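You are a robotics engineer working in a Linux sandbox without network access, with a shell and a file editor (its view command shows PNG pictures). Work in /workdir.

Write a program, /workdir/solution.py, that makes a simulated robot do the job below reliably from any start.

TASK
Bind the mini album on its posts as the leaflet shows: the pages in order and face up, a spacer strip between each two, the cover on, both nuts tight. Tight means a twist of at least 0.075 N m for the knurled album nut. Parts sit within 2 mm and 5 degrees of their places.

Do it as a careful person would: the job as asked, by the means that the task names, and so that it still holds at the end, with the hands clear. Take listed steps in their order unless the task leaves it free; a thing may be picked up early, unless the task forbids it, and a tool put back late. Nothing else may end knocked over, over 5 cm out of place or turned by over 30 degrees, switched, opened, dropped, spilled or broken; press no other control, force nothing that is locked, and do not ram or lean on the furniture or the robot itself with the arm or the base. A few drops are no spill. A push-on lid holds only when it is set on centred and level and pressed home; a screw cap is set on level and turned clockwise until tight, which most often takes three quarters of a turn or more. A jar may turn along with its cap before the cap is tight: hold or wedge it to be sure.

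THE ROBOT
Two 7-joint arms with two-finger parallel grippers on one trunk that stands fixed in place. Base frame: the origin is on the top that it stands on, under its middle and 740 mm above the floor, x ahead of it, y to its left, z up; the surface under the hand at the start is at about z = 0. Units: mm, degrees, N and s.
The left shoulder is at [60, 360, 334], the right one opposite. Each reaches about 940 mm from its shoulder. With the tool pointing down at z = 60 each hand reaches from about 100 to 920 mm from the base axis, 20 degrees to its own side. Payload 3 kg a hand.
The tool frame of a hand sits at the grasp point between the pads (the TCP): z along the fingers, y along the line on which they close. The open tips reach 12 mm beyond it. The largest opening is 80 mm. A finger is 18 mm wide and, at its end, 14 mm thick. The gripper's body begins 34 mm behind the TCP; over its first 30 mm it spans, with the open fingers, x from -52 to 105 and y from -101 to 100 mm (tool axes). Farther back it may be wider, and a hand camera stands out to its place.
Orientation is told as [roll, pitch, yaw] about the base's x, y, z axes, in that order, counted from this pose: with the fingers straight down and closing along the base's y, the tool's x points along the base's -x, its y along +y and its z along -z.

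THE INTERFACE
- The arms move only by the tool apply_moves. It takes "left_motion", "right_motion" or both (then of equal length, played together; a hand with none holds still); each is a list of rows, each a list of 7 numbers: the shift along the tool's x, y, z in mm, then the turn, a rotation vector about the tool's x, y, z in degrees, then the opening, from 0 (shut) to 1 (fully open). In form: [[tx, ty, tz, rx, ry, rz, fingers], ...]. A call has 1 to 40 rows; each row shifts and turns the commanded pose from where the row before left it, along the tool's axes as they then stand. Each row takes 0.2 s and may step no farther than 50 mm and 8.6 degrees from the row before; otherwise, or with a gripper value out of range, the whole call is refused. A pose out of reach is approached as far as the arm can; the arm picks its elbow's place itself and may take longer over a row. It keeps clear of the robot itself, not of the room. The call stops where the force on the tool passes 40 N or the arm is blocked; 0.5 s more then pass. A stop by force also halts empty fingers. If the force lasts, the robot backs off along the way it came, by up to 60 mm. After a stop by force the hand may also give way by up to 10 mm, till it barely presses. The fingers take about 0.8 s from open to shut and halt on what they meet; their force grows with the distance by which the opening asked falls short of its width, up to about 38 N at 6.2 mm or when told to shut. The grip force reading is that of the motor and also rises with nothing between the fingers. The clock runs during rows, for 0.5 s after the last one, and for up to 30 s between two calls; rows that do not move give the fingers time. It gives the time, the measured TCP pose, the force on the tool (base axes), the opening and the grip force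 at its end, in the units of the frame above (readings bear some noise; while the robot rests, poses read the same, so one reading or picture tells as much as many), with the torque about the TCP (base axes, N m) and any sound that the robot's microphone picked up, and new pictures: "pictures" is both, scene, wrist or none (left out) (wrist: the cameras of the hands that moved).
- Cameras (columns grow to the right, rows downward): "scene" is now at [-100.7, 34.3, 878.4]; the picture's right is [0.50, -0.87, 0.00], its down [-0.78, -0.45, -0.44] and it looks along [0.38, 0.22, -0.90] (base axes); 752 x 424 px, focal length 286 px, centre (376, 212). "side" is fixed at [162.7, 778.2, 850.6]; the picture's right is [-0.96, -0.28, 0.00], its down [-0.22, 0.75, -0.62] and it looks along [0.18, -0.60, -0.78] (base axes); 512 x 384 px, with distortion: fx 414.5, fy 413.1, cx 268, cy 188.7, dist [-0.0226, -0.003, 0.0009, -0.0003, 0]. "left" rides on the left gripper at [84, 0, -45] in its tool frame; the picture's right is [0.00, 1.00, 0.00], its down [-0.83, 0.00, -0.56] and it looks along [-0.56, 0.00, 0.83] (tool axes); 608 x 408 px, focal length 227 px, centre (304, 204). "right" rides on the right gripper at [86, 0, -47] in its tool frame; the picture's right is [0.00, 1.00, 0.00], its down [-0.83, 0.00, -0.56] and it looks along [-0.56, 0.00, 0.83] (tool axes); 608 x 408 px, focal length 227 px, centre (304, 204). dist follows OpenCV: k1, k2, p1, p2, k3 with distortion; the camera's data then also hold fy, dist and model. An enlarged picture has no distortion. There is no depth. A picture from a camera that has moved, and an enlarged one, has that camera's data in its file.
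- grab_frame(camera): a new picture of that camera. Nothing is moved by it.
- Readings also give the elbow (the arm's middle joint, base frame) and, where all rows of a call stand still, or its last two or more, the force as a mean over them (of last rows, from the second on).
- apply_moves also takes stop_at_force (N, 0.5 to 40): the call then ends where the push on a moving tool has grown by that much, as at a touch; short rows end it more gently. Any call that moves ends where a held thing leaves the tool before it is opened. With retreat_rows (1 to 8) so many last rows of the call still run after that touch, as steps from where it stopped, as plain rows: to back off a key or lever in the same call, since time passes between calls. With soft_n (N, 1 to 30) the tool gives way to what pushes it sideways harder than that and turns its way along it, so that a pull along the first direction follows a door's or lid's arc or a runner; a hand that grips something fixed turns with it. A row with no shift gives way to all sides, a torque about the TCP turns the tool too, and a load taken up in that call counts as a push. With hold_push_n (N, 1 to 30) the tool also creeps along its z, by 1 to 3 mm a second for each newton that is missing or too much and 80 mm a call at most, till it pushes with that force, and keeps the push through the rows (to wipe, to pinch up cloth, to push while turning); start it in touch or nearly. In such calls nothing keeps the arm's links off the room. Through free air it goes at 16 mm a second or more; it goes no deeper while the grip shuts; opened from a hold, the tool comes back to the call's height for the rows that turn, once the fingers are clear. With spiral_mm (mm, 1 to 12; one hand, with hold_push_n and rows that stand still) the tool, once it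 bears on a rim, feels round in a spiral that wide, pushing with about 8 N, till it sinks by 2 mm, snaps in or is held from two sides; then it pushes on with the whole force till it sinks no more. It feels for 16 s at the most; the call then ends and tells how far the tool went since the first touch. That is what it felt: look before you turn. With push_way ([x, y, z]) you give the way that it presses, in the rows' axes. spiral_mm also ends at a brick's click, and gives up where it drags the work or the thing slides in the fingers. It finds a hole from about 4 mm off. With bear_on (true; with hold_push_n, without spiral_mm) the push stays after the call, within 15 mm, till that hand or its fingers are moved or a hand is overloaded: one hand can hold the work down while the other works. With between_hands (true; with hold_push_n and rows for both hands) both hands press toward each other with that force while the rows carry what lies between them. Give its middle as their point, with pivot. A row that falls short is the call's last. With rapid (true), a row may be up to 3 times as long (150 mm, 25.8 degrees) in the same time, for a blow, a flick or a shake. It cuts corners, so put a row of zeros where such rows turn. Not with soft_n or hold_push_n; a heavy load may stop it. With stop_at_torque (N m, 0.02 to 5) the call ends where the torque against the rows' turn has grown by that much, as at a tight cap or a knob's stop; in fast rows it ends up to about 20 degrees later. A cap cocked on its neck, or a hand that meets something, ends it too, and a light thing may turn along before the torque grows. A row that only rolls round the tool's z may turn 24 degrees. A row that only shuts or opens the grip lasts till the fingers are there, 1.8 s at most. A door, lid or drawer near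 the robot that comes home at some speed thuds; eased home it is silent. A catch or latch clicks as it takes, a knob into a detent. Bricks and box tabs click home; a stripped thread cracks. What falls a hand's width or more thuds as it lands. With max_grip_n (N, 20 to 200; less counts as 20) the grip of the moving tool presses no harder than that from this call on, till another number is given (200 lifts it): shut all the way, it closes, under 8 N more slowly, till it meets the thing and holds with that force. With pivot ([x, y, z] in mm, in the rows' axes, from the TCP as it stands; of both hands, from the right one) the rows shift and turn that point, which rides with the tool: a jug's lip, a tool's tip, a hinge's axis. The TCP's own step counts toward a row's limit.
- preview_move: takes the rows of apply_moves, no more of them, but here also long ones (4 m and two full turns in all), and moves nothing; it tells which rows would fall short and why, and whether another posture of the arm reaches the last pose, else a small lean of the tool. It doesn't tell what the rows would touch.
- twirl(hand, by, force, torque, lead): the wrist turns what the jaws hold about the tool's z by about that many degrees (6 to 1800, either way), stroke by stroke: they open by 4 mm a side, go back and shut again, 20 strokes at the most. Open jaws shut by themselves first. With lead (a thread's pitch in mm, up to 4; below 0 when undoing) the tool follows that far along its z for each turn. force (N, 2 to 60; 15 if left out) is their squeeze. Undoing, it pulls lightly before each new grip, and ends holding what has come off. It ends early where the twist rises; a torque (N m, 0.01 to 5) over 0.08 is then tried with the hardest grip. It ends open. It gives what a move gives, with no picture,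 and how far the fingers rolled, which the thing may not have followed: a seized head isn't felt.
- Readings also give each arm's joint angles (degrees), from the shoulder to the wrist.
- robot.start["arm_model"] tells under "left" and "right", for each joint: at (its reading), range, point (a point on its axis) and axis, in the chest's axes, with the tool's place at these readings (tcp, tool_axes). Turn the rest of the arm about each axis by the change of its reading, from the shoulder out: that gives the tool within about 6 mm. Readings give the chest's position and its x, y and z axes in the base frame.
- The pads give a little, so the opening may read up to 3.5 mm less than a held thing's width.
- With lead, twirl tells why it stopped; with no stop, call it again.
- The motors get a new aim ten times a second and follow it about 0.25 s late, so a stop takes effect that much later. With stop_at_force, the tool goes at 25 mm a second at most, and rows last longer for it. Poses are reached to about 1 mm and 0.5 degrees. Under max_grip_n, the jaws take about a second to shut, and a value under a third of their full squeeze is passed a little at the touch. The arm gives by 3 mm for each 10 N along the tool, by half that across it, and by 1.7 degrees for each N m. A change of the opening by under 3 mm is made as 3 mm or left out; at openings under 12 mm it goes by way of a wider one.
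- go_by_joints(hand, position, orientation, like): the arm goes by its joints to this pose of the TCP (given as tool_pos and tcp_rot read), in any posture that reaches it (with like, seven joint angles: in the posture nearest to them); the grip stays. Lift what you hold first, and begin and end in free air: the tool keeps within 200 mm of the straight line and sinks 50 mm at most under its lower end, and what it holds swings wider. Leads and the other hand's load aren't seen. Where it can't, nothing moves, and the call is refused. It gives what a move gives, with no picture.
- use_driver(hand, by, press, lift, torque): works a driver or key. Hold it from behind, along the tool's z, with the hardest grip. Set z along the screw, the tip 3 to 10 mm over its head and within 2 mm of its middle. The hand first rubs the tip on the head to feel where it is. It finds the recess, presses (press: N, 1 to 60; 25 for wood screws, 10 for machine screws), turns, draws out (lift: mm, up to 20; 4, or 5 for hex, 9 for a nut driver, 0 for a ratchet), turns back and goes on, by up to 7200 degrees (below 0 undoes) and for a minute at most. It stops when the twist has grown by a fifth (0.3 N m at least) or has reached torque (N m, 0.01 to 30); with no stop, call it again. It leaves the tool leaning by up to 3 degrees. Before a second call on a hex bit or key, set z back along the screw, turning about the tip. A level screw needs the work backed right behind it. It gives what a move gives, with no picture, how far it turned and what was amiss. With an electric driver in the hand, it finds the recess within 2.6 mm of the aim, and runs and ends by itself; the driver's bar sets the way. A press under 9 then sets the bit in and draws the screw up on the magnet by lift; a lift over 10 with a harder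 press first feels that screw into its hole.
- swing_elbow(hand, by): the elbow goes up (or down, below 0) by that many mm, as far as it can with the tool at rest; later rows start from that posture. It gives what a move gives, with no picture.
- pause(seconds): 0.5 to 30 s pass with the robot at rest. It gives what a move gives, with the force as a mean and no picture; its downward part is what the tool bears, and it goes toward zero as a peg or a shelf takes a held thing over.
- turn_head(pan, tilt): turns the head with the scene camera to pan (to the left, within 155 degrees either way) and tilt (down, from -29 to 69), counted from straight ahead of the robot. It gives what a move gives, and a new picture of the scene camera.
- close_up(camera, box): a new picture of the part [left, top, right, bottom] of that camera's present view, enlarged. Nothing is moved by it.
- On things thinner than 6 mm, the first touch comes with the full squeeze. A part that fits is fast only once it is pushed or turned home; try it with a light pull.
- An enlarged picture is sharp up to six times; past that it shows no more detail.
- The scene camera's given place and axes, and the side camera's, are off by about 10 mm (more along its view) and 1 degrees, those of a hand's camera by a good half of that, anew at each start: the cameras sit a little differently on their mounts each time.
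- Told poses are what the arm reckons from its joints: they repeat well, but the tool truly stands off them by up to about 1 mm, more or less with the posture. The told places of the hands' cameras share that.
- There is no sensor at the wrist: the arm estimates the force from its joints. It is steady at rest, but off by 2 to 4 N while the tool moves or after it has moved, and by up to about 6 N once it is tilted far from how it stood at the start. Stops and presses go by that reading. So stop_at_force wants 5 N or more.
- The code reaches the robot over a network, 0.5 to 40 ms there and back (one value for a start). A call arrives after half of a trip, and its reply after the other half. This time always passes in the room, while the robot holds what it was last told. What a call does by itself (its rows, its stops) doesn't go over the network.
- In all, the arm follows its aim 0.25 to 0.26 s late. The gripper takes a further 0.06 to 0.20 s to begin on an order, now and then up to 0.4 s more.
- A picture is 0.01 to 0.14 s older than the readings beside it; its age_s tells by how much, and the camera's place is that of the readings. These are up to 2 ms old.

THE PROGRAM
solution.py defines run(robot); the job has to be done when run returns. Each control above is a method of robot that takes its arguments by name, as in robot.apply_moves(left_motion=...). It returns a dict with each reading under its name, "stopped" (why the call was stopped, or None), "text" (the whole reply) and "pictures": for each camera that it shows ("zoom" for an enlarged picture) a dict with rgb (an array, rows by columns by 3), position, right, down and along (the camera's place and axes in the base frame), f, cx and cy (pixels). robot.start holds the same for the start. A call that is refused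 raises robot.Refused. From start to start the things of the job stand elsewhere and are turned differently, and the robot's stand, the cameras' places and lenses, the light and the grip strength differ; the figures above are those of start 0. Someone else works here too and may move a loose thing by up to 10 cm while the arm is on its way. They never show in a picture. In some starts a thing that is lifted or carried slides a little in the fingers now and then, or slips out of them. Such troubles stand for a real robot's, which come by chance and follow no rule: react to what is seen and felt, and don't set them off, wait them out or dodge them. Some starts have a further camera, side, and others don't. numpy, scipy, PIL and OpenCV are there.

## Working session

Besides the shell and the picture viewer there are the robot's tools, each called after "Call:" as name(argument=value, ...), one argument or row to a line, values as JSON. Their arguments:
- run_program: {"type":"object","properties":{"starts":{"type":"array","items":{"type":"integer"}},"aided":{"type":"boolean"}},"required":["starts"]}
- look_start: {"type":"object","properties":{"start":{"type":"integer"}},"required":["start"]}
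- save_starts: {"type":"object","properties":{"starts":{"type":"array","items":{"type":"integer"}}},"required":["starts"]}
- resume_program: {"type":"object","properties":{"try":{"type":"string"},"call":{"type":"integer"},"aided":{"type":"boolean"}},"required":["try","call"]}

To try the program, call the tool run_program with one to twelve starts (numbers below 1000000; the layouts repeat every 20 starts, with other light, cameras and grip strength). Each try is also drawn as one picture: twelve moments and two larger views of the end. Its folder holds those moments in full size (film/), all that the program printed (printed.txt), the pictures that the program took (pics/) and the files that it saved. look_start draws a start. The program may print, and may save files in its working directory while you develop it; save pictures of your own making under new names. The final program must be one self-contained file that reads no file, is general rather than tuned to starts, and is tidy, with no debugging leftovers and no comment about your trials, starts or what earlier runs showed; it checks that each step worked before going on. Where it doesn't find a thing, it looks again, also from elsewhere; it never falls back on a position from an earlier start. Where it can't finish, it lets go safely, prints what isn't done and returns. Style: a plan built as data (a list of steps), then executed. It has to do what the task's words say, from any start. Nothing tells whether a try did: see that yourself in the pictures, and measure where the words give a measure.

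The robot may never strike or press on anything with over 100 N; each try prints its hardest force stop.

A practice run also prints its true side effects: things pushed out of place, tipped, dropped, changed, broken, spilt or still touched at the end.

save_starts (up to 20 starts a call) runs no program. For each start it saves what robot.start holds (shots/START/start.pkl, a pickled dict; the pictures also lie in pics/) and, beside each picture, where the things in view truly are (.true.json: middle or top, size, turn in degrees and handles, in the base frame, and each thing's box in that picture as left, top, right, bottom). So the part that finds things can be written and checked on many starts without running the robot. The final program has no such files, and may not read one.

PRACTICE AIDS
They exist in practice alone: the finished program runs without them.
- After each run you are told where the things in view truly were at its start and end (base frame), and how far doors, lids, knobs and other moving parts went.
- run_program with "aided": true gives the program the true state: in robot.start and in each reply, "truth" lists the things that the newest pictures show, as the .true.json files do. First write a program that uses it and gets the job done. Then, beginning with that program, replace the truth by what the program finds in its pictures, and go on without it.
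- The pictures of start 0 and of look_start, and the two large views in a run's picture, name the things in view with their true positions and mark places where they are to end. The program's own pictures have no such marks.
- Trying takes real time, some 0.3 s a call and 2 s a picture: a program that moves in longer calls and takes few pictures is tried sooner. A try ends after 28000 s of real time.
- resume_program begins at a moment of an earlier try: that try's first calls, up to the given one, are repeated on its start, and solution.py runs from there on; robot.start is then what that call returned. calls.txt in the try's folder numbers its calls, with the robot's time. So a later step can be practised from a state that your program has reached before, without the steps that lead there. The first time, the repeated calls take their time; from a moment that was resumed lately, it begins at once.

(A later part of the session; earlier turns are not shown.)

```bash
cd /workdir && sed -n 1,600p solution.py
```

```text
"""Bind the mini album: pages in the leaflet's order, spacers between, cover on, nuts tight.

The right hand threads every part; the left hand brings over what lies beyond the right
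one's reach. Everything is located with the hand cameras, by fitting the parts' edges.
Poses are 4 x 4 matrices in the base frame; units are mm, degrees and N.
"""
from collections import namedtuple
from contextlib import suppress
from itertools import product

import cv2
import numpy as np
from scipy.ndimage import gaussian_filter1d
from scipy.optimize import least_squares
from scipy.spatial.transform import Rotation

# ----------------------------------------------------------------------------- the kit

# A flat part's frame lies in the middle of its top face, x toward its holes, y along it.
Plate = namedtuple("Plate", "half_width thickness hole_x")
PAGE = Plate(27.0, 3.0, 18.5)
COVER = Plate(27.0, 4.0, 18.5)
SPACER = Plate(8.5, 4.0, 0.0)
HALF_LENGTH, BACK_THICKNESS = 62.5, 5.0
HOLE_Y, HOLE_RADIUS = 40.0, 2.9
POST_HEIGHT, POST_RADIUS = 43.0, 2.5
TRINKET_HEIGHT, TRINKET_RADIUS, TRINKET_X = 4.0, 14.0, -24.0
RISER_HEIGHT = 8.0
NUT_HEIGHT, NUT_RADIUS, NUT_FACE_RADIUS, NUT_BORE_RADIUS = 12.0, 9.5, 8.7, 2.85
COLLAR_HEIGHT, COLLAR_RADIUS = 3.6, 7.5
THREAD_PITCH = 0.8

# Hue and range of colour strength, both against the grey of the craft board.
Kind = namedtuple("Kind", "plate hue strength")
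KINDS = {
    "blue": Kind(PAGE, 198, (0.12, 1.2)),
    "pink": Kind(PAGE, 349, (0.22, 1.2)),
    "green": Kind(PAGE, 100, (0.15, 1.2)),
    "yellow": Kind(PAGE, 55, (0.40, 1.6)),
    "purple": Kind(PAGE, 272, (0.12, 1.2)),
    "cover": Kind(COVER, 35, (0.0, 0.30)),
    "spacer": Kind(SPACER, 35, (0.30, 1.2)),
    "nut": Kind(None, 42, (0.45, 2.5)),
}
PAGE_COLOURS = [name for name, kind in KINDS.items() if kind.plate is PAGE]

# ---------------------------------------------------------------------------- geometry

POINTING_DOWN = np.diag([-1.0, 1.0, -1.0, 1.0])


def frame(xyz=(0, 0, 0), rpy=(0, 0, 0)):
    pose = np.eye(4)
    pose[:3, :3] = Rotation.from_euler("xyz", rpy, degrees=True).as_matrix()
    pose[:3, 3] = xyz
    return pose


def tool_frame(xyz, rpy):
    return frame(xyz, rpy) @ POINTING_DOWN


def nudged(pose, step):
    """The pose after a shift and a rotation vector in its own axes."""
    change = frame(step[:3])
    change[:3, :3] = Rotation.from_rotvec(step[3:], degrees=True).as_matrix()
    return pose @ change


def step_between(start, end):
    change = np.linalg.inv(start) @ end
    return np.r_[change[:3, 3], Rotation.from_matrix(change[:3, :3]).as_rotvec(degrees=True)]


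def near(first, second, mm, degrees=180):
    step = step_between(first, second)
    return np.linalg.norm(step[:3]) <= mm and np.linalg.norm(step[3:]) <= degrees


def raised(pose, by):
    return frame((0, 0, by)) @ pose


def placed(pose, points):
    return np.asarray(points, float) @ pose[:3, :3].T + pose[:3, 3]


def within(pose, points):
    return (np.asarray(points, float) - pose[:3, 3]) @ pose[:3, :3]


def wrapped(angle):
    return (angle + 180) % 360 - 180


def heading(pose):
    return np.degrees(np.arctan2(-pose[0, 1], pose[1, 1]))


def tilt(pose):
    return np.degrees(np.arccos(min(1.0, abs(pose[2, 2]))))


def levelled(pose):
    return frame(pose[:3, 3], (0, 0, heading(pose)))


def grid(xs, ys, z=0.0):
    return np.stack(np.broadcast_arrays(np.asarray(xs, float)[:, None], np.asarray(ys, float), z), -1)


def corners(xs, ys, zs):
    return np.array(list(product(xs, ys, zs)), float)


# ---------------------------------------------------------------------------- outlines
# An outline maps the camera's place, in the part's frame, to a list of edges.
# An edge is an array of points, each with its tangent.

def line(start, end, count):
    start, end = np.array(start, float), np.array(end, float)
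    along = (end - start) / np.linalg.norm(end - start)
    return np.c_[np.linspace(start, end, count), np.tile(along, (count, 1))]


def circle(centre, radius, count):
    angle = np.linspace(0, 2 * np.pi, count, endpoint=False)
    cos, sin, zero = np.cos(angle), np.sin(angle), np.zeros(count)
    return np.c_[np.add(centre, radius * np.c_[cos, sin, zero]), -sin, cos, zero]


def flanks(eye, centre, radius, low, high, count):
    """The two lines that bound an upright cylinder as seen from the eye."""
    toward = eye[:2] - centre
    distance = max(np.linalg.norm(toward), 1.01 * radius)
    bearing, spread = np.arctan2(toward[1], toward[0]), np.arccos(radius / distance)
    feet = [centre + radius * np.array([np.cos(a), np.sin(a)]) for a in (bearing - spread, bearing + spread)]
    return [line([*foot, low], [*foot, high], count) for foot in feet]


def plate_outline(plate, holes=True, at_foot=False):
    """The rim of the top face; at_foot takes the sides that face the camera at their foot instead."""
    w, l = plate.half_width, HALF_LENGTH
    bores = [circle((plate.hole_x, s * HOLE_Y, 0), HOLE_RADIUS, 16) for s in (-1, 1)] if holes else []

    def outline(eye):
        sides = [(s, -plate.thickness * (at_foot and s * eye[0] > w)) for s in (-1, 1)]
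        ends = [(s, -plate.thickness * (at_foot and s * eye[1] > l)) for s in (-1, 1)]
        return ([line((s * w, 4 - l, z), (s * w, l - 4, z), 40) for s, z in sides]
                + [line((3 - w, s * l, z), (w - 3, s * l, z), 16) for s, z in ends] + bores)
    return outline


def posts_outline(stack_height):
    """The posts above the stack. The album's frame lies between their feet, on the back."""
    def outline(eye):
        return [edge for s in (-1, 1) for edge in flanks(
            eye, np.array([0, s * HOLE_Y]), POST_RADIUS, stack_height + 1, POST_HEIGHT - 2, 16)]
    return outline


def nut_outline(eye):
    """A nut's frame lies in the middle of its top face; its collar is at the bottom."""
    body = circle((0, 0, NUT_FACE_RADIUS - NUT_RADIUS), NUT_RADIUS - 0.1, 48)
    collar = circle((0, 0, -NUT_HEIGHT), COLLAR_RADIUS, 48)
    slope = (body[:, :2] @ eye[:2] / NUT_RADIUS - NUT_RADIUS) / max(eye[2], 1)
    body[slope > 0, 2] = COLLAR_HEIGHT - NUT_HEIGHT
    return [circle((0, 0, 0), NUT_BORE_RADIUS, 24), circle((0, 0, 0), NUT_FACE_RADIUS, 48),
            body[slope > -0.7], collar[slope * COLLAR_HEIGHT > NUT_RADIUS - COLLAR_RADIUS + 0.5]]


# ---------------------------------------------------------------------------- pictures

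def in_finger(local, opening, margin):
    """Which points, in the tool's axes, lie within a finger as seen along the tool's x."""
    out, depth = np.abs(local[..., 1]) - opening / 2, local[..., 2]
    return (out > -margin) & (out < 17 + 0.6 * np.maximum(0, 6 - depth)) & (depth < 14)


class View:
    """A hand camera's picture, with the pose and the opening of the hand that took it."""

    def __init__(self, picture, arm):
        self.rgb = picture["rgb"].astype(np.float32)
        self.focal = picture["f"]
        self.centre = np.array([picture["cx"], picture["cy"]]) - 0.5
        self.told = frame(picture["position"])
        self.told[:3, :3] = Rotation.from_matrix(
            np.stack([picture["right"], picture["down"], picture["along"]], 1)).as_matrix()
        self.tool, self.width, self.mount = arm.pose, arm.width, arm.mount
        self.finger_margin = 2.5

    @property
    def camera(self):
        return self.told @ self.mount

    def project(self, points, mount=None):
        local = within(self.camera if mount is None else self.told @ mount, points)
        return self.centre + self.focal * local[..., :2] / np.maximum(local[..., 2:], 1e-3)

    def colours(self, points):
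        return self.sample(self.project(points))

    def sample(self, pixels):
        pixels = np.clip(pixels, -1e4, 1e4).astype(np.float32)
        flat = pixels.reshape(pixels.shape[0], -1, 2)
        colours = cv2.remap(self.rgb, flat, None, cv2.INTER_LINEAR, borderMode=cv2.BORDER_REPLICATE)
        return colours.reshape(*pixels.shape[:-1], 3)

    def shows(self, points):
        """Which points lie inside the picture and not behind a finger."""
        pixels = self.project(points)
        inside = np.all((pixels > 3) & (pixels < np.array(self.rgb.shape[1::-1]) - 4), -1)
        eye, local = within(self.tool, self.camera[:3, 3]), within(self.tool, points)
        for x in (10.0, 0.0, -10.0):
            share = (eye[0] - x) / np.maximum(eye[0] - local[..., :1], 1e-3)
            crossing = eye + share * (local - eye)
            hidden = in_finger(crossing, self.width, self.finger_margin) | (crossing[..., 2] < -25)
            inside &= ~((share[..., 0] < 1) & hidden)
        return inside

    def find_edge(self, edge, reach, as_line=False):
        """Looks up to reach mm to both sides of an edge's points for where it truly lies.

        Gives the pixels found, the normals, the contrasts and the reach in pixels.
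        """
        points = edge[:, :3]
        pixels = self.project(points)
        along = self.project(points + 0.05 * edge[:, 3:]) - pixels
        along /= np.linalg.norm(along, axis=1, keepdims=True) + 1e-9
        normal = along[:, ::-1] * (-1, 1)
        span = np.maximum(reach * self.focal / np.linalg.norm(points - self.camera[:3, 3], axis=1), 2.5)
        step = max(0.05, 0.4 / np.median(span))
        steps = np.arange(-int(1 / step) - 5, int(1 / step) + 6) * step
        across = pixels[:, None] + (span[:, None] * steps)[..., None] * normal[:, None]
        aside = (3 * step * span[:, None] * along)[:, None]
        profile = sum(self.sample(across + k * aside) for k in (-1, 0, 1)) / 3
        slope = 5 * np.linalg.norm(gaussian_filter1d(profile, 1.8, axis=1, order=1), axis=2)
        before, here, after, steps = slope[:, 4:-6], slope[:, 5:-5], slope[:, 6:-4], steps[5:-5]
        favour = np.exp(-0.7 * steps ** 2)
        if as_line:
            favour = np.exp(-((steps - strongest_line(points, here, steps)[:, None]) / (3 * step)) ** 2)
        peaks = here * (here >= before) * (here > after)
        best = np.arange(len(points)), np.argmax(peaks * favour, 1)
        curve = np.minimum(before[best] - 2 * here[best] + after[best], -1e-6)
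        offset = steps[best[1]] + step * np.clip(0.5 * (before[best] - after[best]) / curve, -0.5, 0.5)
        return pixels + (offset * span)[:, None] * normal, normal, peaks[best], span

    def misses(self, points, found, normal):
        """How far points fall from their edges, in pixels, and how that grows as they move."""
        local = within(self.camera, points)
        slant = local[:, :2] / local[:, 2:]
        growth = self.focal / local[:, 2:] * np.c_[normal, -(normal * slant).sum(1)]
        return ((self.project(points) - found) * normal).sum(1), growth @ self.camera[:3, :3].T


def strongest_line(points, contrast, steps):
    """For each point of a straight edge, the offset of the line that most points vote for."""
    share = np.linalg.norm(points - points[0], axis=1) / np.linalg.norm(points[-1] - points[0])
    first, last = (index.reshape(-1, 1) for index in np.indices((len(steps), len(steps))))
    index = np.rint(first + share * (last - first)).astype(int)
    votes = np.sqrt(np.minimum(contrast, 120))[np.arange(len(points)), index].mean(1)
    votes *= 1 - 0.08 * (steps[first] ** 2 + steps[last] ** 2 + (steps[first] - steps[last]) ** 2)[:, 0]
    return steps[index[votes.argmax()]]


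Fit = namedtuple("Fit", "pose support")
EDGE_CONTRAST = 12.0


def visible_edges(view, outline, pose):
    """For each edge of an outline at a pose, its visible points in the base frame."""
    edges = outline(within(pose, view.camera[:3, 3]))
    whole = np.vstack(edges)
    whole = np.c_[placed(pose, whole[:, :3]), whole[:, 3:] @ pose[:3, :3].T]
    cuts = np.cumsum([len(edge) for edge in edges])[:-1]
    return [edge[seen] for edge, seen in zip(np.split(whole, cuts), np.split(view.shows(whole[:, :3]), cuts))]


def support(views, outline, pose):
    """The share of an outline's edges that the pictures bear out."""
    hits = {}
    for view in views:
        edges = visible_edges(view, outline, pose)
        for number, edge in enumerate(edges):
            if len(edge) >= 5:
                found, normal, contrast, span = view.find_edge(edge, 1.5)
                miss = np.abs(view.misses(edge[:, :3], found, normal)[0])
                hits.setdefault(number, []).extend((miss < np.maximum(0.8, 0.22 * span)) & (contrast > EDGE_CONTRAST))
    return sum(np.mean(hit) for hit in hits.values()) / max(len(hits), 0.8 * len(edges))


def fit(views, outline, pose, slack, reaches):
    """Moves a pose, by about slack at most, till its outline lies on the pictures' edges."""
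    stiffness, moved = 1 / np.square(np.array(slack, float)), np.zeros(6)
    for reach in reaches:
        targets = []
        for view in views:
            matches = []
            for edge in visible_edges(view, outline, pose):
                if len(edge) >= 5:
                    straight = np.allclose(edge[0, 3:], edge[1, 3:])
                    if straight or np.ptp(edge[:, :3], axis=0).max() > 2.5 * reach:
                        matches.append((edge[:, :3], *view.find_edge(edge, reach, straight and reach > 1.4)))
            if matches:
                points, found, normal, contrast, span = (np.concatenate(column) for column in zip(*matches))
                trust = ramp(contrast, 0.6 * EDGE_CONTRAST, 2 * EDGE_CONTRAST)
                targets.append((view, within(pose, points), found, normal, span, trust))
        for tolerance in (0.6, 0.3, 0.2, 0.12):
            matrix, pull = np.diag(stiffness), stiffness * moved
            for view, local, found, normal, span, trust in targets:
                miss, growth = view.misses(placed(pose, local), found, normal)
                growth = growth @ pose[:3, :3]
                jacobian = np.c_[growth, np.radians(np.cross(local, growth))]
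                weight = 0.25 * trust / ((tolerance * span) ** 2 + miss ** 2)
                matrix, pull = matrix + (jacobian.T * weight) @ jacobian, pull + jacobian.T @ (weight * miss)
            step = -np.linalg.solve(matrix, pull)
            pose, moved = nudged(pose, step), moved + step
    return Fit(pose, support(views, outline, pose))


def best_fit(views, outlines, poses, slack, reaches, enough=0.85):
    best = None
    for pose in poses:
        results = [fit(views, outline, pose, slack, reaches) for outline in outlines]
        best = max(([best] if best else []) + results, key=lambda result: result.support)
        if best.support >= enough:
            break
    return best


def outlines_of(name):
    plate = KINDS[name].plate
    return [plate_outline(plate), plate_outline(plate, at_foot=True)] if plate else [nut_outline]


# --------------------------------------------------------------------- finding the parts

CELL = 2.0
MAP_X, MAP_Y = np.arange(60, 640, CELL), np.arange(-420, 780, CELL)


def tones(rgb, grey):
    """Brightness, hue and colour strength against a neutral grey."""
    red, green, blue = np.moveaxis(np.log((rgb + 4) / (grey + 4)), -1, 0)
    a, b = red - (green + blue) / 2, 0.866 * (green - blue)
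    return rgb.max(-1) / grey.max(), np.degrees(np.arctan2(b, a)), np.hypot(a, b)


def ramp(value, low, high):
    return np.clip((value - low) / (high - low), 0, 1)


def stands_out(brightness, hue, strength):
    """How unlike the craft board a colour is."""
    return np.maximum(ramp(brightness, 1.35, 1.8), ramp(strength * np.minimum(brightness, 1.2), 0.16, 0.28))


def likeness(name, brightness, hue, strength):
    kind = KINDS[name]
    low, high = kind.strength
    off = np.abs(wrapped(hue - kind.hue))
    if name == "cover":
        return ramp(brightness, 1.3, 1.7) * ramp(strength, high + 0.1, high) * ramp(off * strength, 12, 7)
    like = ramp(strength * brightness, 0.14, 0.24) * ramp(strength, low - 0.06, low + 0.04) * ramp(off, 36, 18)
    glare = ramp(brightness, 2.2, 2.6) * ramp(strength, 0.4, 0.3)
    return np.maximum(like, glare) if name == "nut" else like


def close_likeness(name, brightness, hue, strength):
    """A stricter likeness, which also tells a part from another that it lies on."""
    kind = KINDS[name]
    return (ramp(strength * brightness, 0.14, 0.24) * ramp(strength, kind.strength[0], kind.strength[0] + 0.12)
            * ramp(np.abs(wrapped(hue - kind.hue)), 15, 9))


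def cell_mask(shape_test, radius):
    steps = np.arange(-(radius // CELL), radius // CELL + 1) * CELL
    mask = shape_test(*np.meshgrid(steps, steps, indexing="ij")).astype(np.float32)
    return mask / mask.sum()


def plate_template(plate, yaw):
    cos, sin = np.cos(np.radians(yaw)), np.sin(np.radians(yaw))

    def beyond(x, y):
        return np.maximum(np.abs(cos * x + sin * y) - plate.half_width, np.abs(cos * y - sin * x) - HALF_LENGTH)
    return (cell_mask(lambda x, y: beyond(x, y) < -1, 82)
            - cell_mask(lambda x, y: np.abs(beyond(x, y) - 6) < 4, 82))


def nut_template():
    return (cell_mask(lambda x, y: np.hypot(x, y) < NUT_RADIUS, 20)
            - 2 * cell_mask(lambda x, y: np.abs(np.hypot(x, y) - 17) < 2.5, 20))


class TopView:
    """A picture redrawn as seen from straight above, on the plane at a given height.

    With the pose at which a part is expected, only its surroundings are drawn.
    """

    def __init__(self, view, height, board=None, expected=None, radius=150):
        self.view, self.height = view, height
        self.xs, self.ys, self.hints = MAP_X, MAP_Y, []
        if expected is not None:
            self.xs, self.ys = (c + np.arange(-radius, radius, CELL) for c in expected[:2, 3])
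            self.hints = [raised(expected, height - expected[2, 3])]
        points = grid(self.xs, self.ys, height)
        self.seen = view.shows(points)
        self.rgb = sum(view.colours(points + (dx, dy, 0)) for dx in (-0.5, 0.5) for dy in (-0.5, 0.5)) / 4
        self.grey = board_grey(view, board)
        self.tones = tones(self.rgb, self.grey)

    def candidates(self, name, count):
        """The places that look most like that kind of part, best first."""
        plate = KINDS[name].plate
        cues = [(stands_out(*self.tones) + likeness(name, *self.tones)) / 2]
        if name in ("spacer", "nut"):
            cues.append(close_likeness(name, *self.tones))
        cues = np.dstack([np.where(self.seen, cue, 0.3) for cue in cues]).astype(np.float32)
        yaws = np.arange(-90, 90, 5) if plate else [0]
        templates = [plate_template(plate, yaw) if plate else nut_template() for yaw in yaws]
        scores = np.array([np.atleast_3d(cv2.filter2D(cues, -1, template)).max(2) for template in templates])
        score, poses = scores.max(0) * self.seen, []
        while len(poses) < count and score.max() > 0.2:
            i, j = np.unravel_index(score.argmax(), score.shape)
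            poses.append(frame((self.xs[i], self.ys[j], self.height), (0, 0, yaws[scores[:, i, j].argmax()])))
            local = np.abs(within(poses[-1], grid(self.xs, self.ys, self.height)))
            score[np.all(local[..., :2] < ((plate.half_width + 6, 45) if plate else 14), -1)] = 0
        return poses

    def sightings(self, name, count):
        fits = (examine(self.view, self.grey, name, pose) for pose in self.hints + self.candidates(name, count))
        return [result for result in fits if result]


def board_grey(view, board):
    """The colour of the craft board: the largest dark thing in the work area."""
    points = board.points if board else grid(MAP_X[::4], MAP_Y[::4])
    colours = view.colours(points)[view.shows(points)]
    if len(colours) < 20:
        colours = view.rgb[::8, ::8].reshape(-1, 3)
    colours = colours[np.argsort(colours.sum(1))]
    low, high = (0.2, 0.5) if board else (0.1, 0.25)
    return np.median(colours[int(low * len(colours)):int(high * len(colours))], 0) + 1e-3


def spot_contrast(view, pose, centres, inner, outer):
    """How much round spots on a part, such as its holes, differ from their surroundings."""
    contrasts = []
    for centre in centres:
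        spot, around = (placed(pose, circle(centre, r, 16)[:, :3]) for r in (inner, outer))
        if view.shows(spot).all():
            spot, around = (np.median(view.colours(points), 0) for points in (spot, around))
            contrasts.append(np.linalg.norm(spot - around) / (np.linalg.norm(around) + 1))
    return np.mean(contrasts) if contrasts else 0.0


def hole_contrast(view, plate, pose):
    return spot_contrast(view, pose, [(plate.hole_x, s * HOLE_Y, 0) for s in (-1, 1)], 1.2, 5.0)


def has_colour(view, grey, name, pose):
    """Whether the face of a plate at this pose, beside any trinket, has that part's colour."""
    plate = KINDS[name].plate
    points = placed(pose, grid(np.linspace(-0.8, 0.8, 12) * plate.half_width, np.r_[-58:-22:2, 24:60:2]))
    colours = view.colours(points)[view.shows(points)]
    if len(colours) < 100 or stands_out(*tones(colours, grey)).mean() < 0.7:
        return False
    if np.mean(colours.max(1) < 250) > 0.15:
        colours = colours[colours.max(1) < 250]
    shades = tones(colours, grey)
    votes = {rival: likeness(rival, *shades).mean() for rival in PAGE_COLOURS + ["cover", name]}
    if plate is SPACER:
        return votes[name] > 0.55 and np.median(shades[1]) < (KINDS[name].hue + KINDS["yellow"].hue) / 2 + 2
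    return votes[name] == max(votes.values()) and votes[name] > (0.3 if name == "cover" else 0.55)


LOOSE = (12, 12, 10, 8, 8, 10)


def examine(view, grey, name, pose):
    """Fits that kind of part at a likely place. Gives the fit if it is truly there."""
    plate = KINDS[name].plate
    if plate is None:
        starts = [along_ray(view, pose, rise) for rise in (3, 9, -3)]
        result = best_fit([view], [nut_outline], starts, (5, 5, 5, 1, 1, 1), (3, 2, 1, 0.6), 0.7)
        real = result.support > 0.5 and spot_contrast(view, result.pose, [(0, 0, 0)], 1.0, 6.0) > 0.2
        return result if real else None
    face = placed(pose, grid(np.linspace(-0.6, 0.6, 5) * plate.half_width, np.arange(-50, 51, 5)))
    if likeness(name, *tones(view.colours(face), grey)).mean() < 0.15:
        return None
    starts = [along_ray(view, pose, rise) @ frame((0, slide, 0)) for slide in (0, 7, -7) for rise in (0, 10, -8)]
    leans = [(18, 0), (-18, 0), (0, 25), (0, -25)] + [(0, 45), (0, -45)] * (plate is SPACER)
    starts += [pose @ frame(rpy=(roll, pitch, 0)) for roll, pitch in leans]
    rough = best_fit([view], [plate_outline(plate, holes=False)], starts, LOOSE, (7, 4, 2), 0.8)
    pose = max((rough.pose, rough.pose @ frame(rpy=(0, 0, 180))), key=lambda p: hole_contrast(view, plate, p))
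    result = best_fit([view], outlines_of(name), [pose], LOOSE, (2, 1.5, 1, 0.6))
    real = result.support > 0.6 and has_colour(view, grey, name, result.pose)
    if plate is SPACER:
        real = real and hole_contrast(view, plate, result.pose) > 0.2
    return result if real else None


def along_ray(view, pose, rise):
    """The pose moved up by that much, along the camera's line of sight."""
    ray = pose[:3, 3] - view.camera[:3, 3]
    return frame(ray * rise / ray[2]) @ pose


def same_thing(view, first, second):
    """Whether two poses can stem from one thing. A single picture leaves its distance in doubt."""
    return near(first, second, 20) or near(along_ray(view, first, second[2, 3] - first[2, 3]), second, 9)


class Board:
    """The craft board's extent, from a picture that shows most of it."""

    def __init__(self, view, height=0.0):
        top = TopView(view, height)
        dark = ((top.tones[0] < 1.5) & (top.tones[2] < 0.17) & top.seen).astype(np.uint8)
        dark = cv2.morphologyEx(dark, cv2.MORPH_OPEN, np.ones((4, 4)))
        count, labels, stats, _ = cv2.connectedComponentsWithStats(dark)
        self.found = count > 1 and stats[1:, cv2.CC_STAT_AREA].max() * CELL ** 2 > 60000
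        if self.found:
            mat = labels == 1 + stats[1:, cv2.CC_STAT_AREA].argmax()
            rows, columns = np.flatnonzero(mat.sum(1) > 80), np.flatnonzero(mat.sum(0) > 15)
            self.low = np.array([top.xs[rows[0]], top.ys[columns[0]]])
            self.high = np.array([top.xs[rows[-1]], top.ys[columns[-1]]])
            self.middle = (self.low + self.high) / 2
            self.height = height

    @property
    def points(self):
        return grid(*(np.arange(low + 8, high - 8, 6) for low, high in zip(self.low, self.high)), self.height)


def leaflet_order(view, board):
    """The pages' colours in the order of the leaflet's steps, or None if it can't be read.

    Each step draws its new page in full colour, and the pages that are already on paler.
    """
    slope, across = np.arange(340, 20, -1.5), board.middle[1] + np.arange(450, -450, -1.5)
    points = grid(slope, across)
    points[..., 2] = points[..., 0] * np.cos(np.radians(30))
    points[..., 0] = board.high[0] + 20 + points[..., 0] * np.sin(np.radians(30))
    rgb, seen = cv2.GaussianBlur(view.colours(points), (0, 0), 1), view.shows(points)
    brightness, _, strength = tones(rgb, board_grey(view, board))
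    paper = seen & (brightness > 1.4) & (strength < 0.25)
    if paper.mean() < 0.05:
        return None
    brightness, hue, strength = tones(rgb, np.median(rgb[paper], 0))
    paper = (seen & (brightness > 0.7) & (strength < 0.12)).astype(np.float32)
    above = np.roll(cv2.blur(paper, (50, 8)), 17, 0)
    beside = np.minimum(*(np.roll(cv2.blur(paper, (8, 24)), shift, 1) for shift in (-27, 27)))
    printed = ramp(above, 0.2, 0.4) * ramp(beside, 0.1, 0.25)
    places = {}
    for name in PAGE_COLOURS:
        ink = seen * np.minimum(strength, 1.2) * ramp(np.abs(wrapped(hue - KINDS[name].hue)), 24, 12)
        score = cv2.blur(ink.astype(np.float32), (30, 9)) * printed
        row, column = np.unravel_index(score.argmax(), score.shape)
        best = score[row, column]
        score[max(0, row - 25):row + 25, max(0, column - 35):column + 35] = 0
        if best < 0.12 or score.max() > 0.85 * best:
            return None
        places[name] = row, column
    top = min(row for row, _ in places.values())
    cells = {name: (round((row - top) / 58), column) for name, (row, column) in places.items()}
    if np.ptp([column for _, column in cells.values()]) > 280 or max(row for row, _ in cells.values()) > 2:
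        return None
    return sorted(cells, key=cells.get)


def solve_mount(views, poses):
    """How a hand camera truly sits, from its fits of one page in several views.

    Gives the correction of the camera's told place, the worst remaining miss and
    how uncertain the views leave the camera's place, both in mm.
    """
    marks = corners((-PAGE.half_width, PAGE.half_width), (-HALF_LENGTH + 10, HALF_LENGTH - 10), (0,))
    poses = [turned_toward(pose, poses[0]) for pose in poses]
    seen = [view.project(placed(pose, marks)) for view, pose in zip(views, poses)]
    scales = [np.linalg.norm(pose[:3, 3] - view.camera[:3, 3]) / view.focal for view, pose in zip(views, poses)]

    def misses(x):
        mount, points = nudged(np.eye(4), x[:6]), placed(nudged(poses[0], x[6:]), marks)
        return np.array([(view.project(points, mount) - pixels) * scale
                         for view, pixels, scale in zip(views, seen, scales)])

    def residuals(x):
        return np.r_[misses(x).ravel() / 0.2, x[:6] / (5, 5, 5, 0.8, 0.8, 0.8)]
    solution = least_squares(residuals, np.zeros(12))
    x, doubt = solution.x, np.sqrt(np.diag(np.linalg.inv(solution.jac.T @ solution.jac))[:3].max())
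    return nudged(np.eye(4), x[:6]), np.abs(misses(x)).max(), doubt


def turned_toward(pose, other):
    """The pose or its half turn, whichever points the way the other does."""
    return pose if pose[:3, 1] @ other[:3, 1] >= 0 else pose @ frame(rpy=(0, 0, 180))
```

```bash
cd /workdir && cat > dev/pm.py <<'EOF'
import sys, cv2, numpy as np, glob
run, cols, names = sys.argv[1], int(sys.argv[2]), sys.argv[3:]
ims = []
for n in names:
    f = glob.glob(f'/workdir/runs/{run}/pics/{n}_*.png')[0]
    im = cv2.resize(cv2.imread(f)[::-1, ::-1].copy(), (608, 408)); cv2.putText(im, f.split('/')[-1], (5, 400), 0, .6, (0, 255, 255), 1); ims.append(im)
while len(ims) % cols: ims.append(ims[0] * 0)
cv2.imwrite(f'/workdir/dev/pm_{run[-5:]}.png', np.vstack([np.hstack(ims[i:i + cols]) for i in range(0, len(ims), cols)]))
EOF
python3 dev/pm.py 045_start20010 3 800 801 807 811 825 829 841 844 849 853 859 860; python3 dev/pm.py 045_start26016 3 755 762 763 775 781 782 855 945 946 950 975 976; sed -n 958,1102p solution.py; sed -n 783,830p solution.py
```

```text
    def withdraw_hands(self):
        for arm in (self.left, self.right):
            high = at_least(arm.pose, 350)
            arm.follow([frame((-30, 0, 0)) @ high, frame((min(0, 420 - high[0, 3]), 0, 0)) @ high])
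        self.park(self.left)

    def survey(self):
        for y in (120, -50, 280):
            if self.travel(self.right, tool_frame((380, y, 300), (0, 25, 0))):
                self.overview = self.right.look()
                board = Board(self.overview)
                if board.found:
                    self.board = board
                    self.remember(self.overview, KINDS)
                    if any(self.known[name] for name in PAGE_COLOURS):
                        return
        raise Unfinished("the craft board with the parts was not found")

    def read_leaflet(self):
        x, y = self.board.middle
        for back, aside, height, pitch in ((30, 0, 280, -45), (0, -70, 270, -45), (50, 60, 250, -50), (0, 0, 330, -38)):
            if self.travel(self.right, tool_frame((x + back, min(y + aside, 230), height), (0, pitch, 0))):
                self.order = leaflet_order(self.right.look(), self.board)
                if self.order:
                    print("The leaflet's order:", ", ".join(self.order))
                    return
        raise Unfinished("the leaflet could not be read")

    def calibrate(self, side):
        """Finds how a hand camera sits, by looking at one page from several sides."""
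        arm = getattr(self, side)
        handy = np.array([370, 330 if arm is self.left else -20])
        pages = sorted((name for name in PAGE_COLOURS if self.known[name]),
                       key=lambda name: np.linalg.norm(self.known[name][0][:2, 3] - handy))
        self.make_room(arm)
        for name in (pages[:1] + pages)[:4]:
            views, poses = [], []
            page = self.where(name)
            spot = frame(page[:3, 3])
            for offset, rpy in CALIBRATION_VIEWS:
                if self.travel(arm, spot @ tool_frame(offset, rpy)):
                    view = arm.look(placed(page, extent(name)), margin=12)
                    pose = self.sight(view, name, page, (spot[2, 3] - self.floor,))
                    if pose is not None:
                        views.append(view)
                        poses.append(pose)
            self.known[name] = poses[-1:]
            if len(views) >= 4:
                mount, miss, doubt = solve_mount(views, poses)
                if miss < 1.2 and doubt < 1:
                    arm.mount = mount
                    if arm is self.right:
                        self.overview.mount = mount
                        self.board = Board(self.overview)
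                        self.remember(self.overview, KINDS)
                    return
        raise Unfinished(f"the {side} hand's camera could not be calibrated")

    def find_album(self):
        """The back has the cover's paper; its posts tell it from the cover."""
        for _ in range(2):
            for back in sorted(self.known["cover"], key=lambda pose: hole_contrast(self.overview, COVER, pose)):
                back = turned_toward(levelled(back), np.eye(4))
                views = self.album_views(back @ frame((COVER.hole_x, 0, 0)))
                if len(views) < 2:
                    continue
                starts = [raised(back, rise) for rise in (0, -5, 5, -10, -15)]
                back = levelled(best_fit(views, [plate_outline(COVER, holes=False)], starts,
                                         (8, 8, 8, 0.5, 0.5, 4), (6, 4, 2, 1, 0.6)).pose)
                starts = [back @ frame(rpy=(0, 0, yaw)) @ frame((COVER.hole_x, y, 0))
                          for y in (0, -4, 4, -8, 8) for yaw in (0, 180)]
                posts = best_fit(views, [posts_outline(0)], starts, (3, 4, 0.01, 0.01, 0.01, 3), (3, 2, 1, 0.6), 0.8)
                if posts.support > 0.6:
                    self.album = posts.pose
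                    self.board.height = back[2, 3] - BACK_THICKNESS
                    self.forget("cover", back)
                    self.note_rests()
                    return
            self.known["cover"] = []
            self.where("cover")
        raise Unfinished("the album back with its posts was not found")

    def note_rests(self):
        """Where the parts lie at first, others can be laid down later."""
        risers = [frame((*pose[:2, 3], self.floor + RISER_HEIGHT), (0, 0, heading(turned_toward(pose, self.album))))
                  for name in PAGE_COLOURS + ["cover"] for pose in self.known[name]]
        self.rests = {name: risers for name in KINDS}
        self.rests["nut"] = [frame((*pose[:2, 3], self.floor)) for pose in self.known["nut"] + risers]

    # ---- keeping track of the loose parts

    def heights(self, name):
        """Where a stray part's top may be, above the board: on it, half way up the album, or on the stack."""
        top = BACK_THICKNESS + self.stack_height + size_of(name)[2]
        return 6, 20, max(top, 34)

    def may_lie(self, name, pose):
        """Whether a part can lie there: in front of the leaflet, and high up only on the album."""
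        aloft = self.album is not None and pose[2, 3] > self.floor + 30 and not self.over_album(name, pose, 30)
        return pose[0, 3] < self.board.high[0] + 20 and not aloft

    def sightings(self, view, name, expected=None, heights=(10,)):
        """The poses of the loose parts of that kind in a picture, the surest first."""
        found = []
        for height in heights:
            top = TopView(view, self.floor + height, self.board, expected)
            found += top.sightings(name, 8 if name in ("spacer", "nut") else 4)
        poses, bound = [], [self.nut_at(side, self.stack_height) for side in self.nuts_on if name == "nut"]
        for sighting in sorted(found, key=lambda sighting: -sighting.support):
            if self.may_lie(name, sighting.pose) and not any(same_thing(view, sighting.pose, p) for p in bound + poses):
                poses.append(sighting.pose)
        return poses if name in ("spacer", "nut", "cover") else poses[:1]

    def remember(self, view, names, heights=(10,)):
        for name in names:
            found = self.sightings(view, name, heights=heights)
            if found:
                self.known[name] = found

    def sight(self, view, name, expected, heights):
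        """The pose of the part of that kind that a picture shows nearest to where it is expected."""
        found = self.sightings(view, name, expected, heights)
        return min(found, key=lambda pose: np.linalg.norm(pose[:3, 3] - expected[:3, 3]), default=None)

    def forget(self, name, pose):
        self.known[name] = [other for other in self.known[name] if not near(other, pose, 25)]

    def where(self, name):
        """Where a loose part of that kind was last seen. Looks for one if none is known."""
        x, y = self.board.middle
        lookouts = [(self.right, 30, -50, 300), (self.left, 50, 270, 300), (self.right, 30, -260, 300),
                    (self.right, 60, -50, 190), (self.right, 60, -250, 190), (self.left, 70, 130, 190),
                    (self.left, 70, 300, 190), (self.right, -40, -130, 230), (self.left, 0, 400, 260)]
        for arm, ahead, aside, height in lookouts:
            if self.known[name]:
                break
            if self.travel(arm, tool_frame((x + ahead, y + aside, height), (0, 25, 0))):
                self.remember(arm.look(), [name], heights=self.heights(name))
        if not self.known[name]:
            raise Unfinished(f"no loose {name} was found")
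        return self.known[name][0]

    # ---- picking up and putting down

def extent(name):
    """The corners of the box around a part, in its own frame."""
    plate = KINDS[name].plate
    if plate is None:
        return corners((-NUT_RADIUS, NUT_RADIUS), (-NUT_RADIUS, NUT_RADIUS), (-NUT_HEIGHT, 0))
    return corners((-plate.half_width, plate.half_width), (-HALF_LENGTH, HALF_LENGTH), (-plate.thickness, 0))


def size_of(name):
    return np.ptp(extent(name), axis=0)


def as_gripped(name, pose):
    """The pose that the hand goes by. A spacer that lies rolled on one edge is taken with upright fingers."""
    if tilt(pose) < 2.5:
        return levelled(pose)
    if name != "spacer":
        return pose
    return raised(pose @ frame(rpy=(0, np.degrees(np.arcsin(pose[2, 0])), 0)), -SPACER.half_width * abs(pose[2, 0]))


def between_pads(name, pose):
    """A part's pose in the tool's axes, centred and squared as the shutting pads leave it."""
    across = pose[:3, 0] if name != "nut" else np.cross(pose[:3, 2], np.cross((0, 1, 0), pose[:3, 2]))
    turn = np.eye(4)
    turn[:3, :3] = Rotation.from_rotvec(np.cross(across, (0, np.sign(across[1]), 0))).as_matrix()
    pose = turn @ pose
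    return frame((0, -pose[1, 3], 0)) @ pose


def body_meets(hand, points):
    """Whether the gripper's body comes down on any of the points."""
    local = within(hand, points[..., None, :])
    low, high = (extreme(HAND.reshape(2, -1, 3), 1) + (0, 0, 1) for extreme in (np.min, np.max))
    return np.any(np.all(local < high, -1) & np.all(local[..., :2] > low[:, :2], -1))


def fingers_meet(hand, opening, points):
    """How far short of that pose the fingers come down on one of the points."""
    local = within(hand, points)
    return np.max(TIP - local[:, 2], where=in_finger(local, opening, 1) & (np.abs(local[:, 0]) < 11), initial=0)


def sight_blocked(hand, spot, points):
    """Whether the hand camera's line of sight to a spot passes under any of the points."""
    gaps = points[:, None] - np.linspace(spot, placed(hand, CAMERA), 20)
    return np.any((np.linalg.norm(gaps[..., :2], axis=-1) < 5) & (gaps[..., 2] > 0))
```

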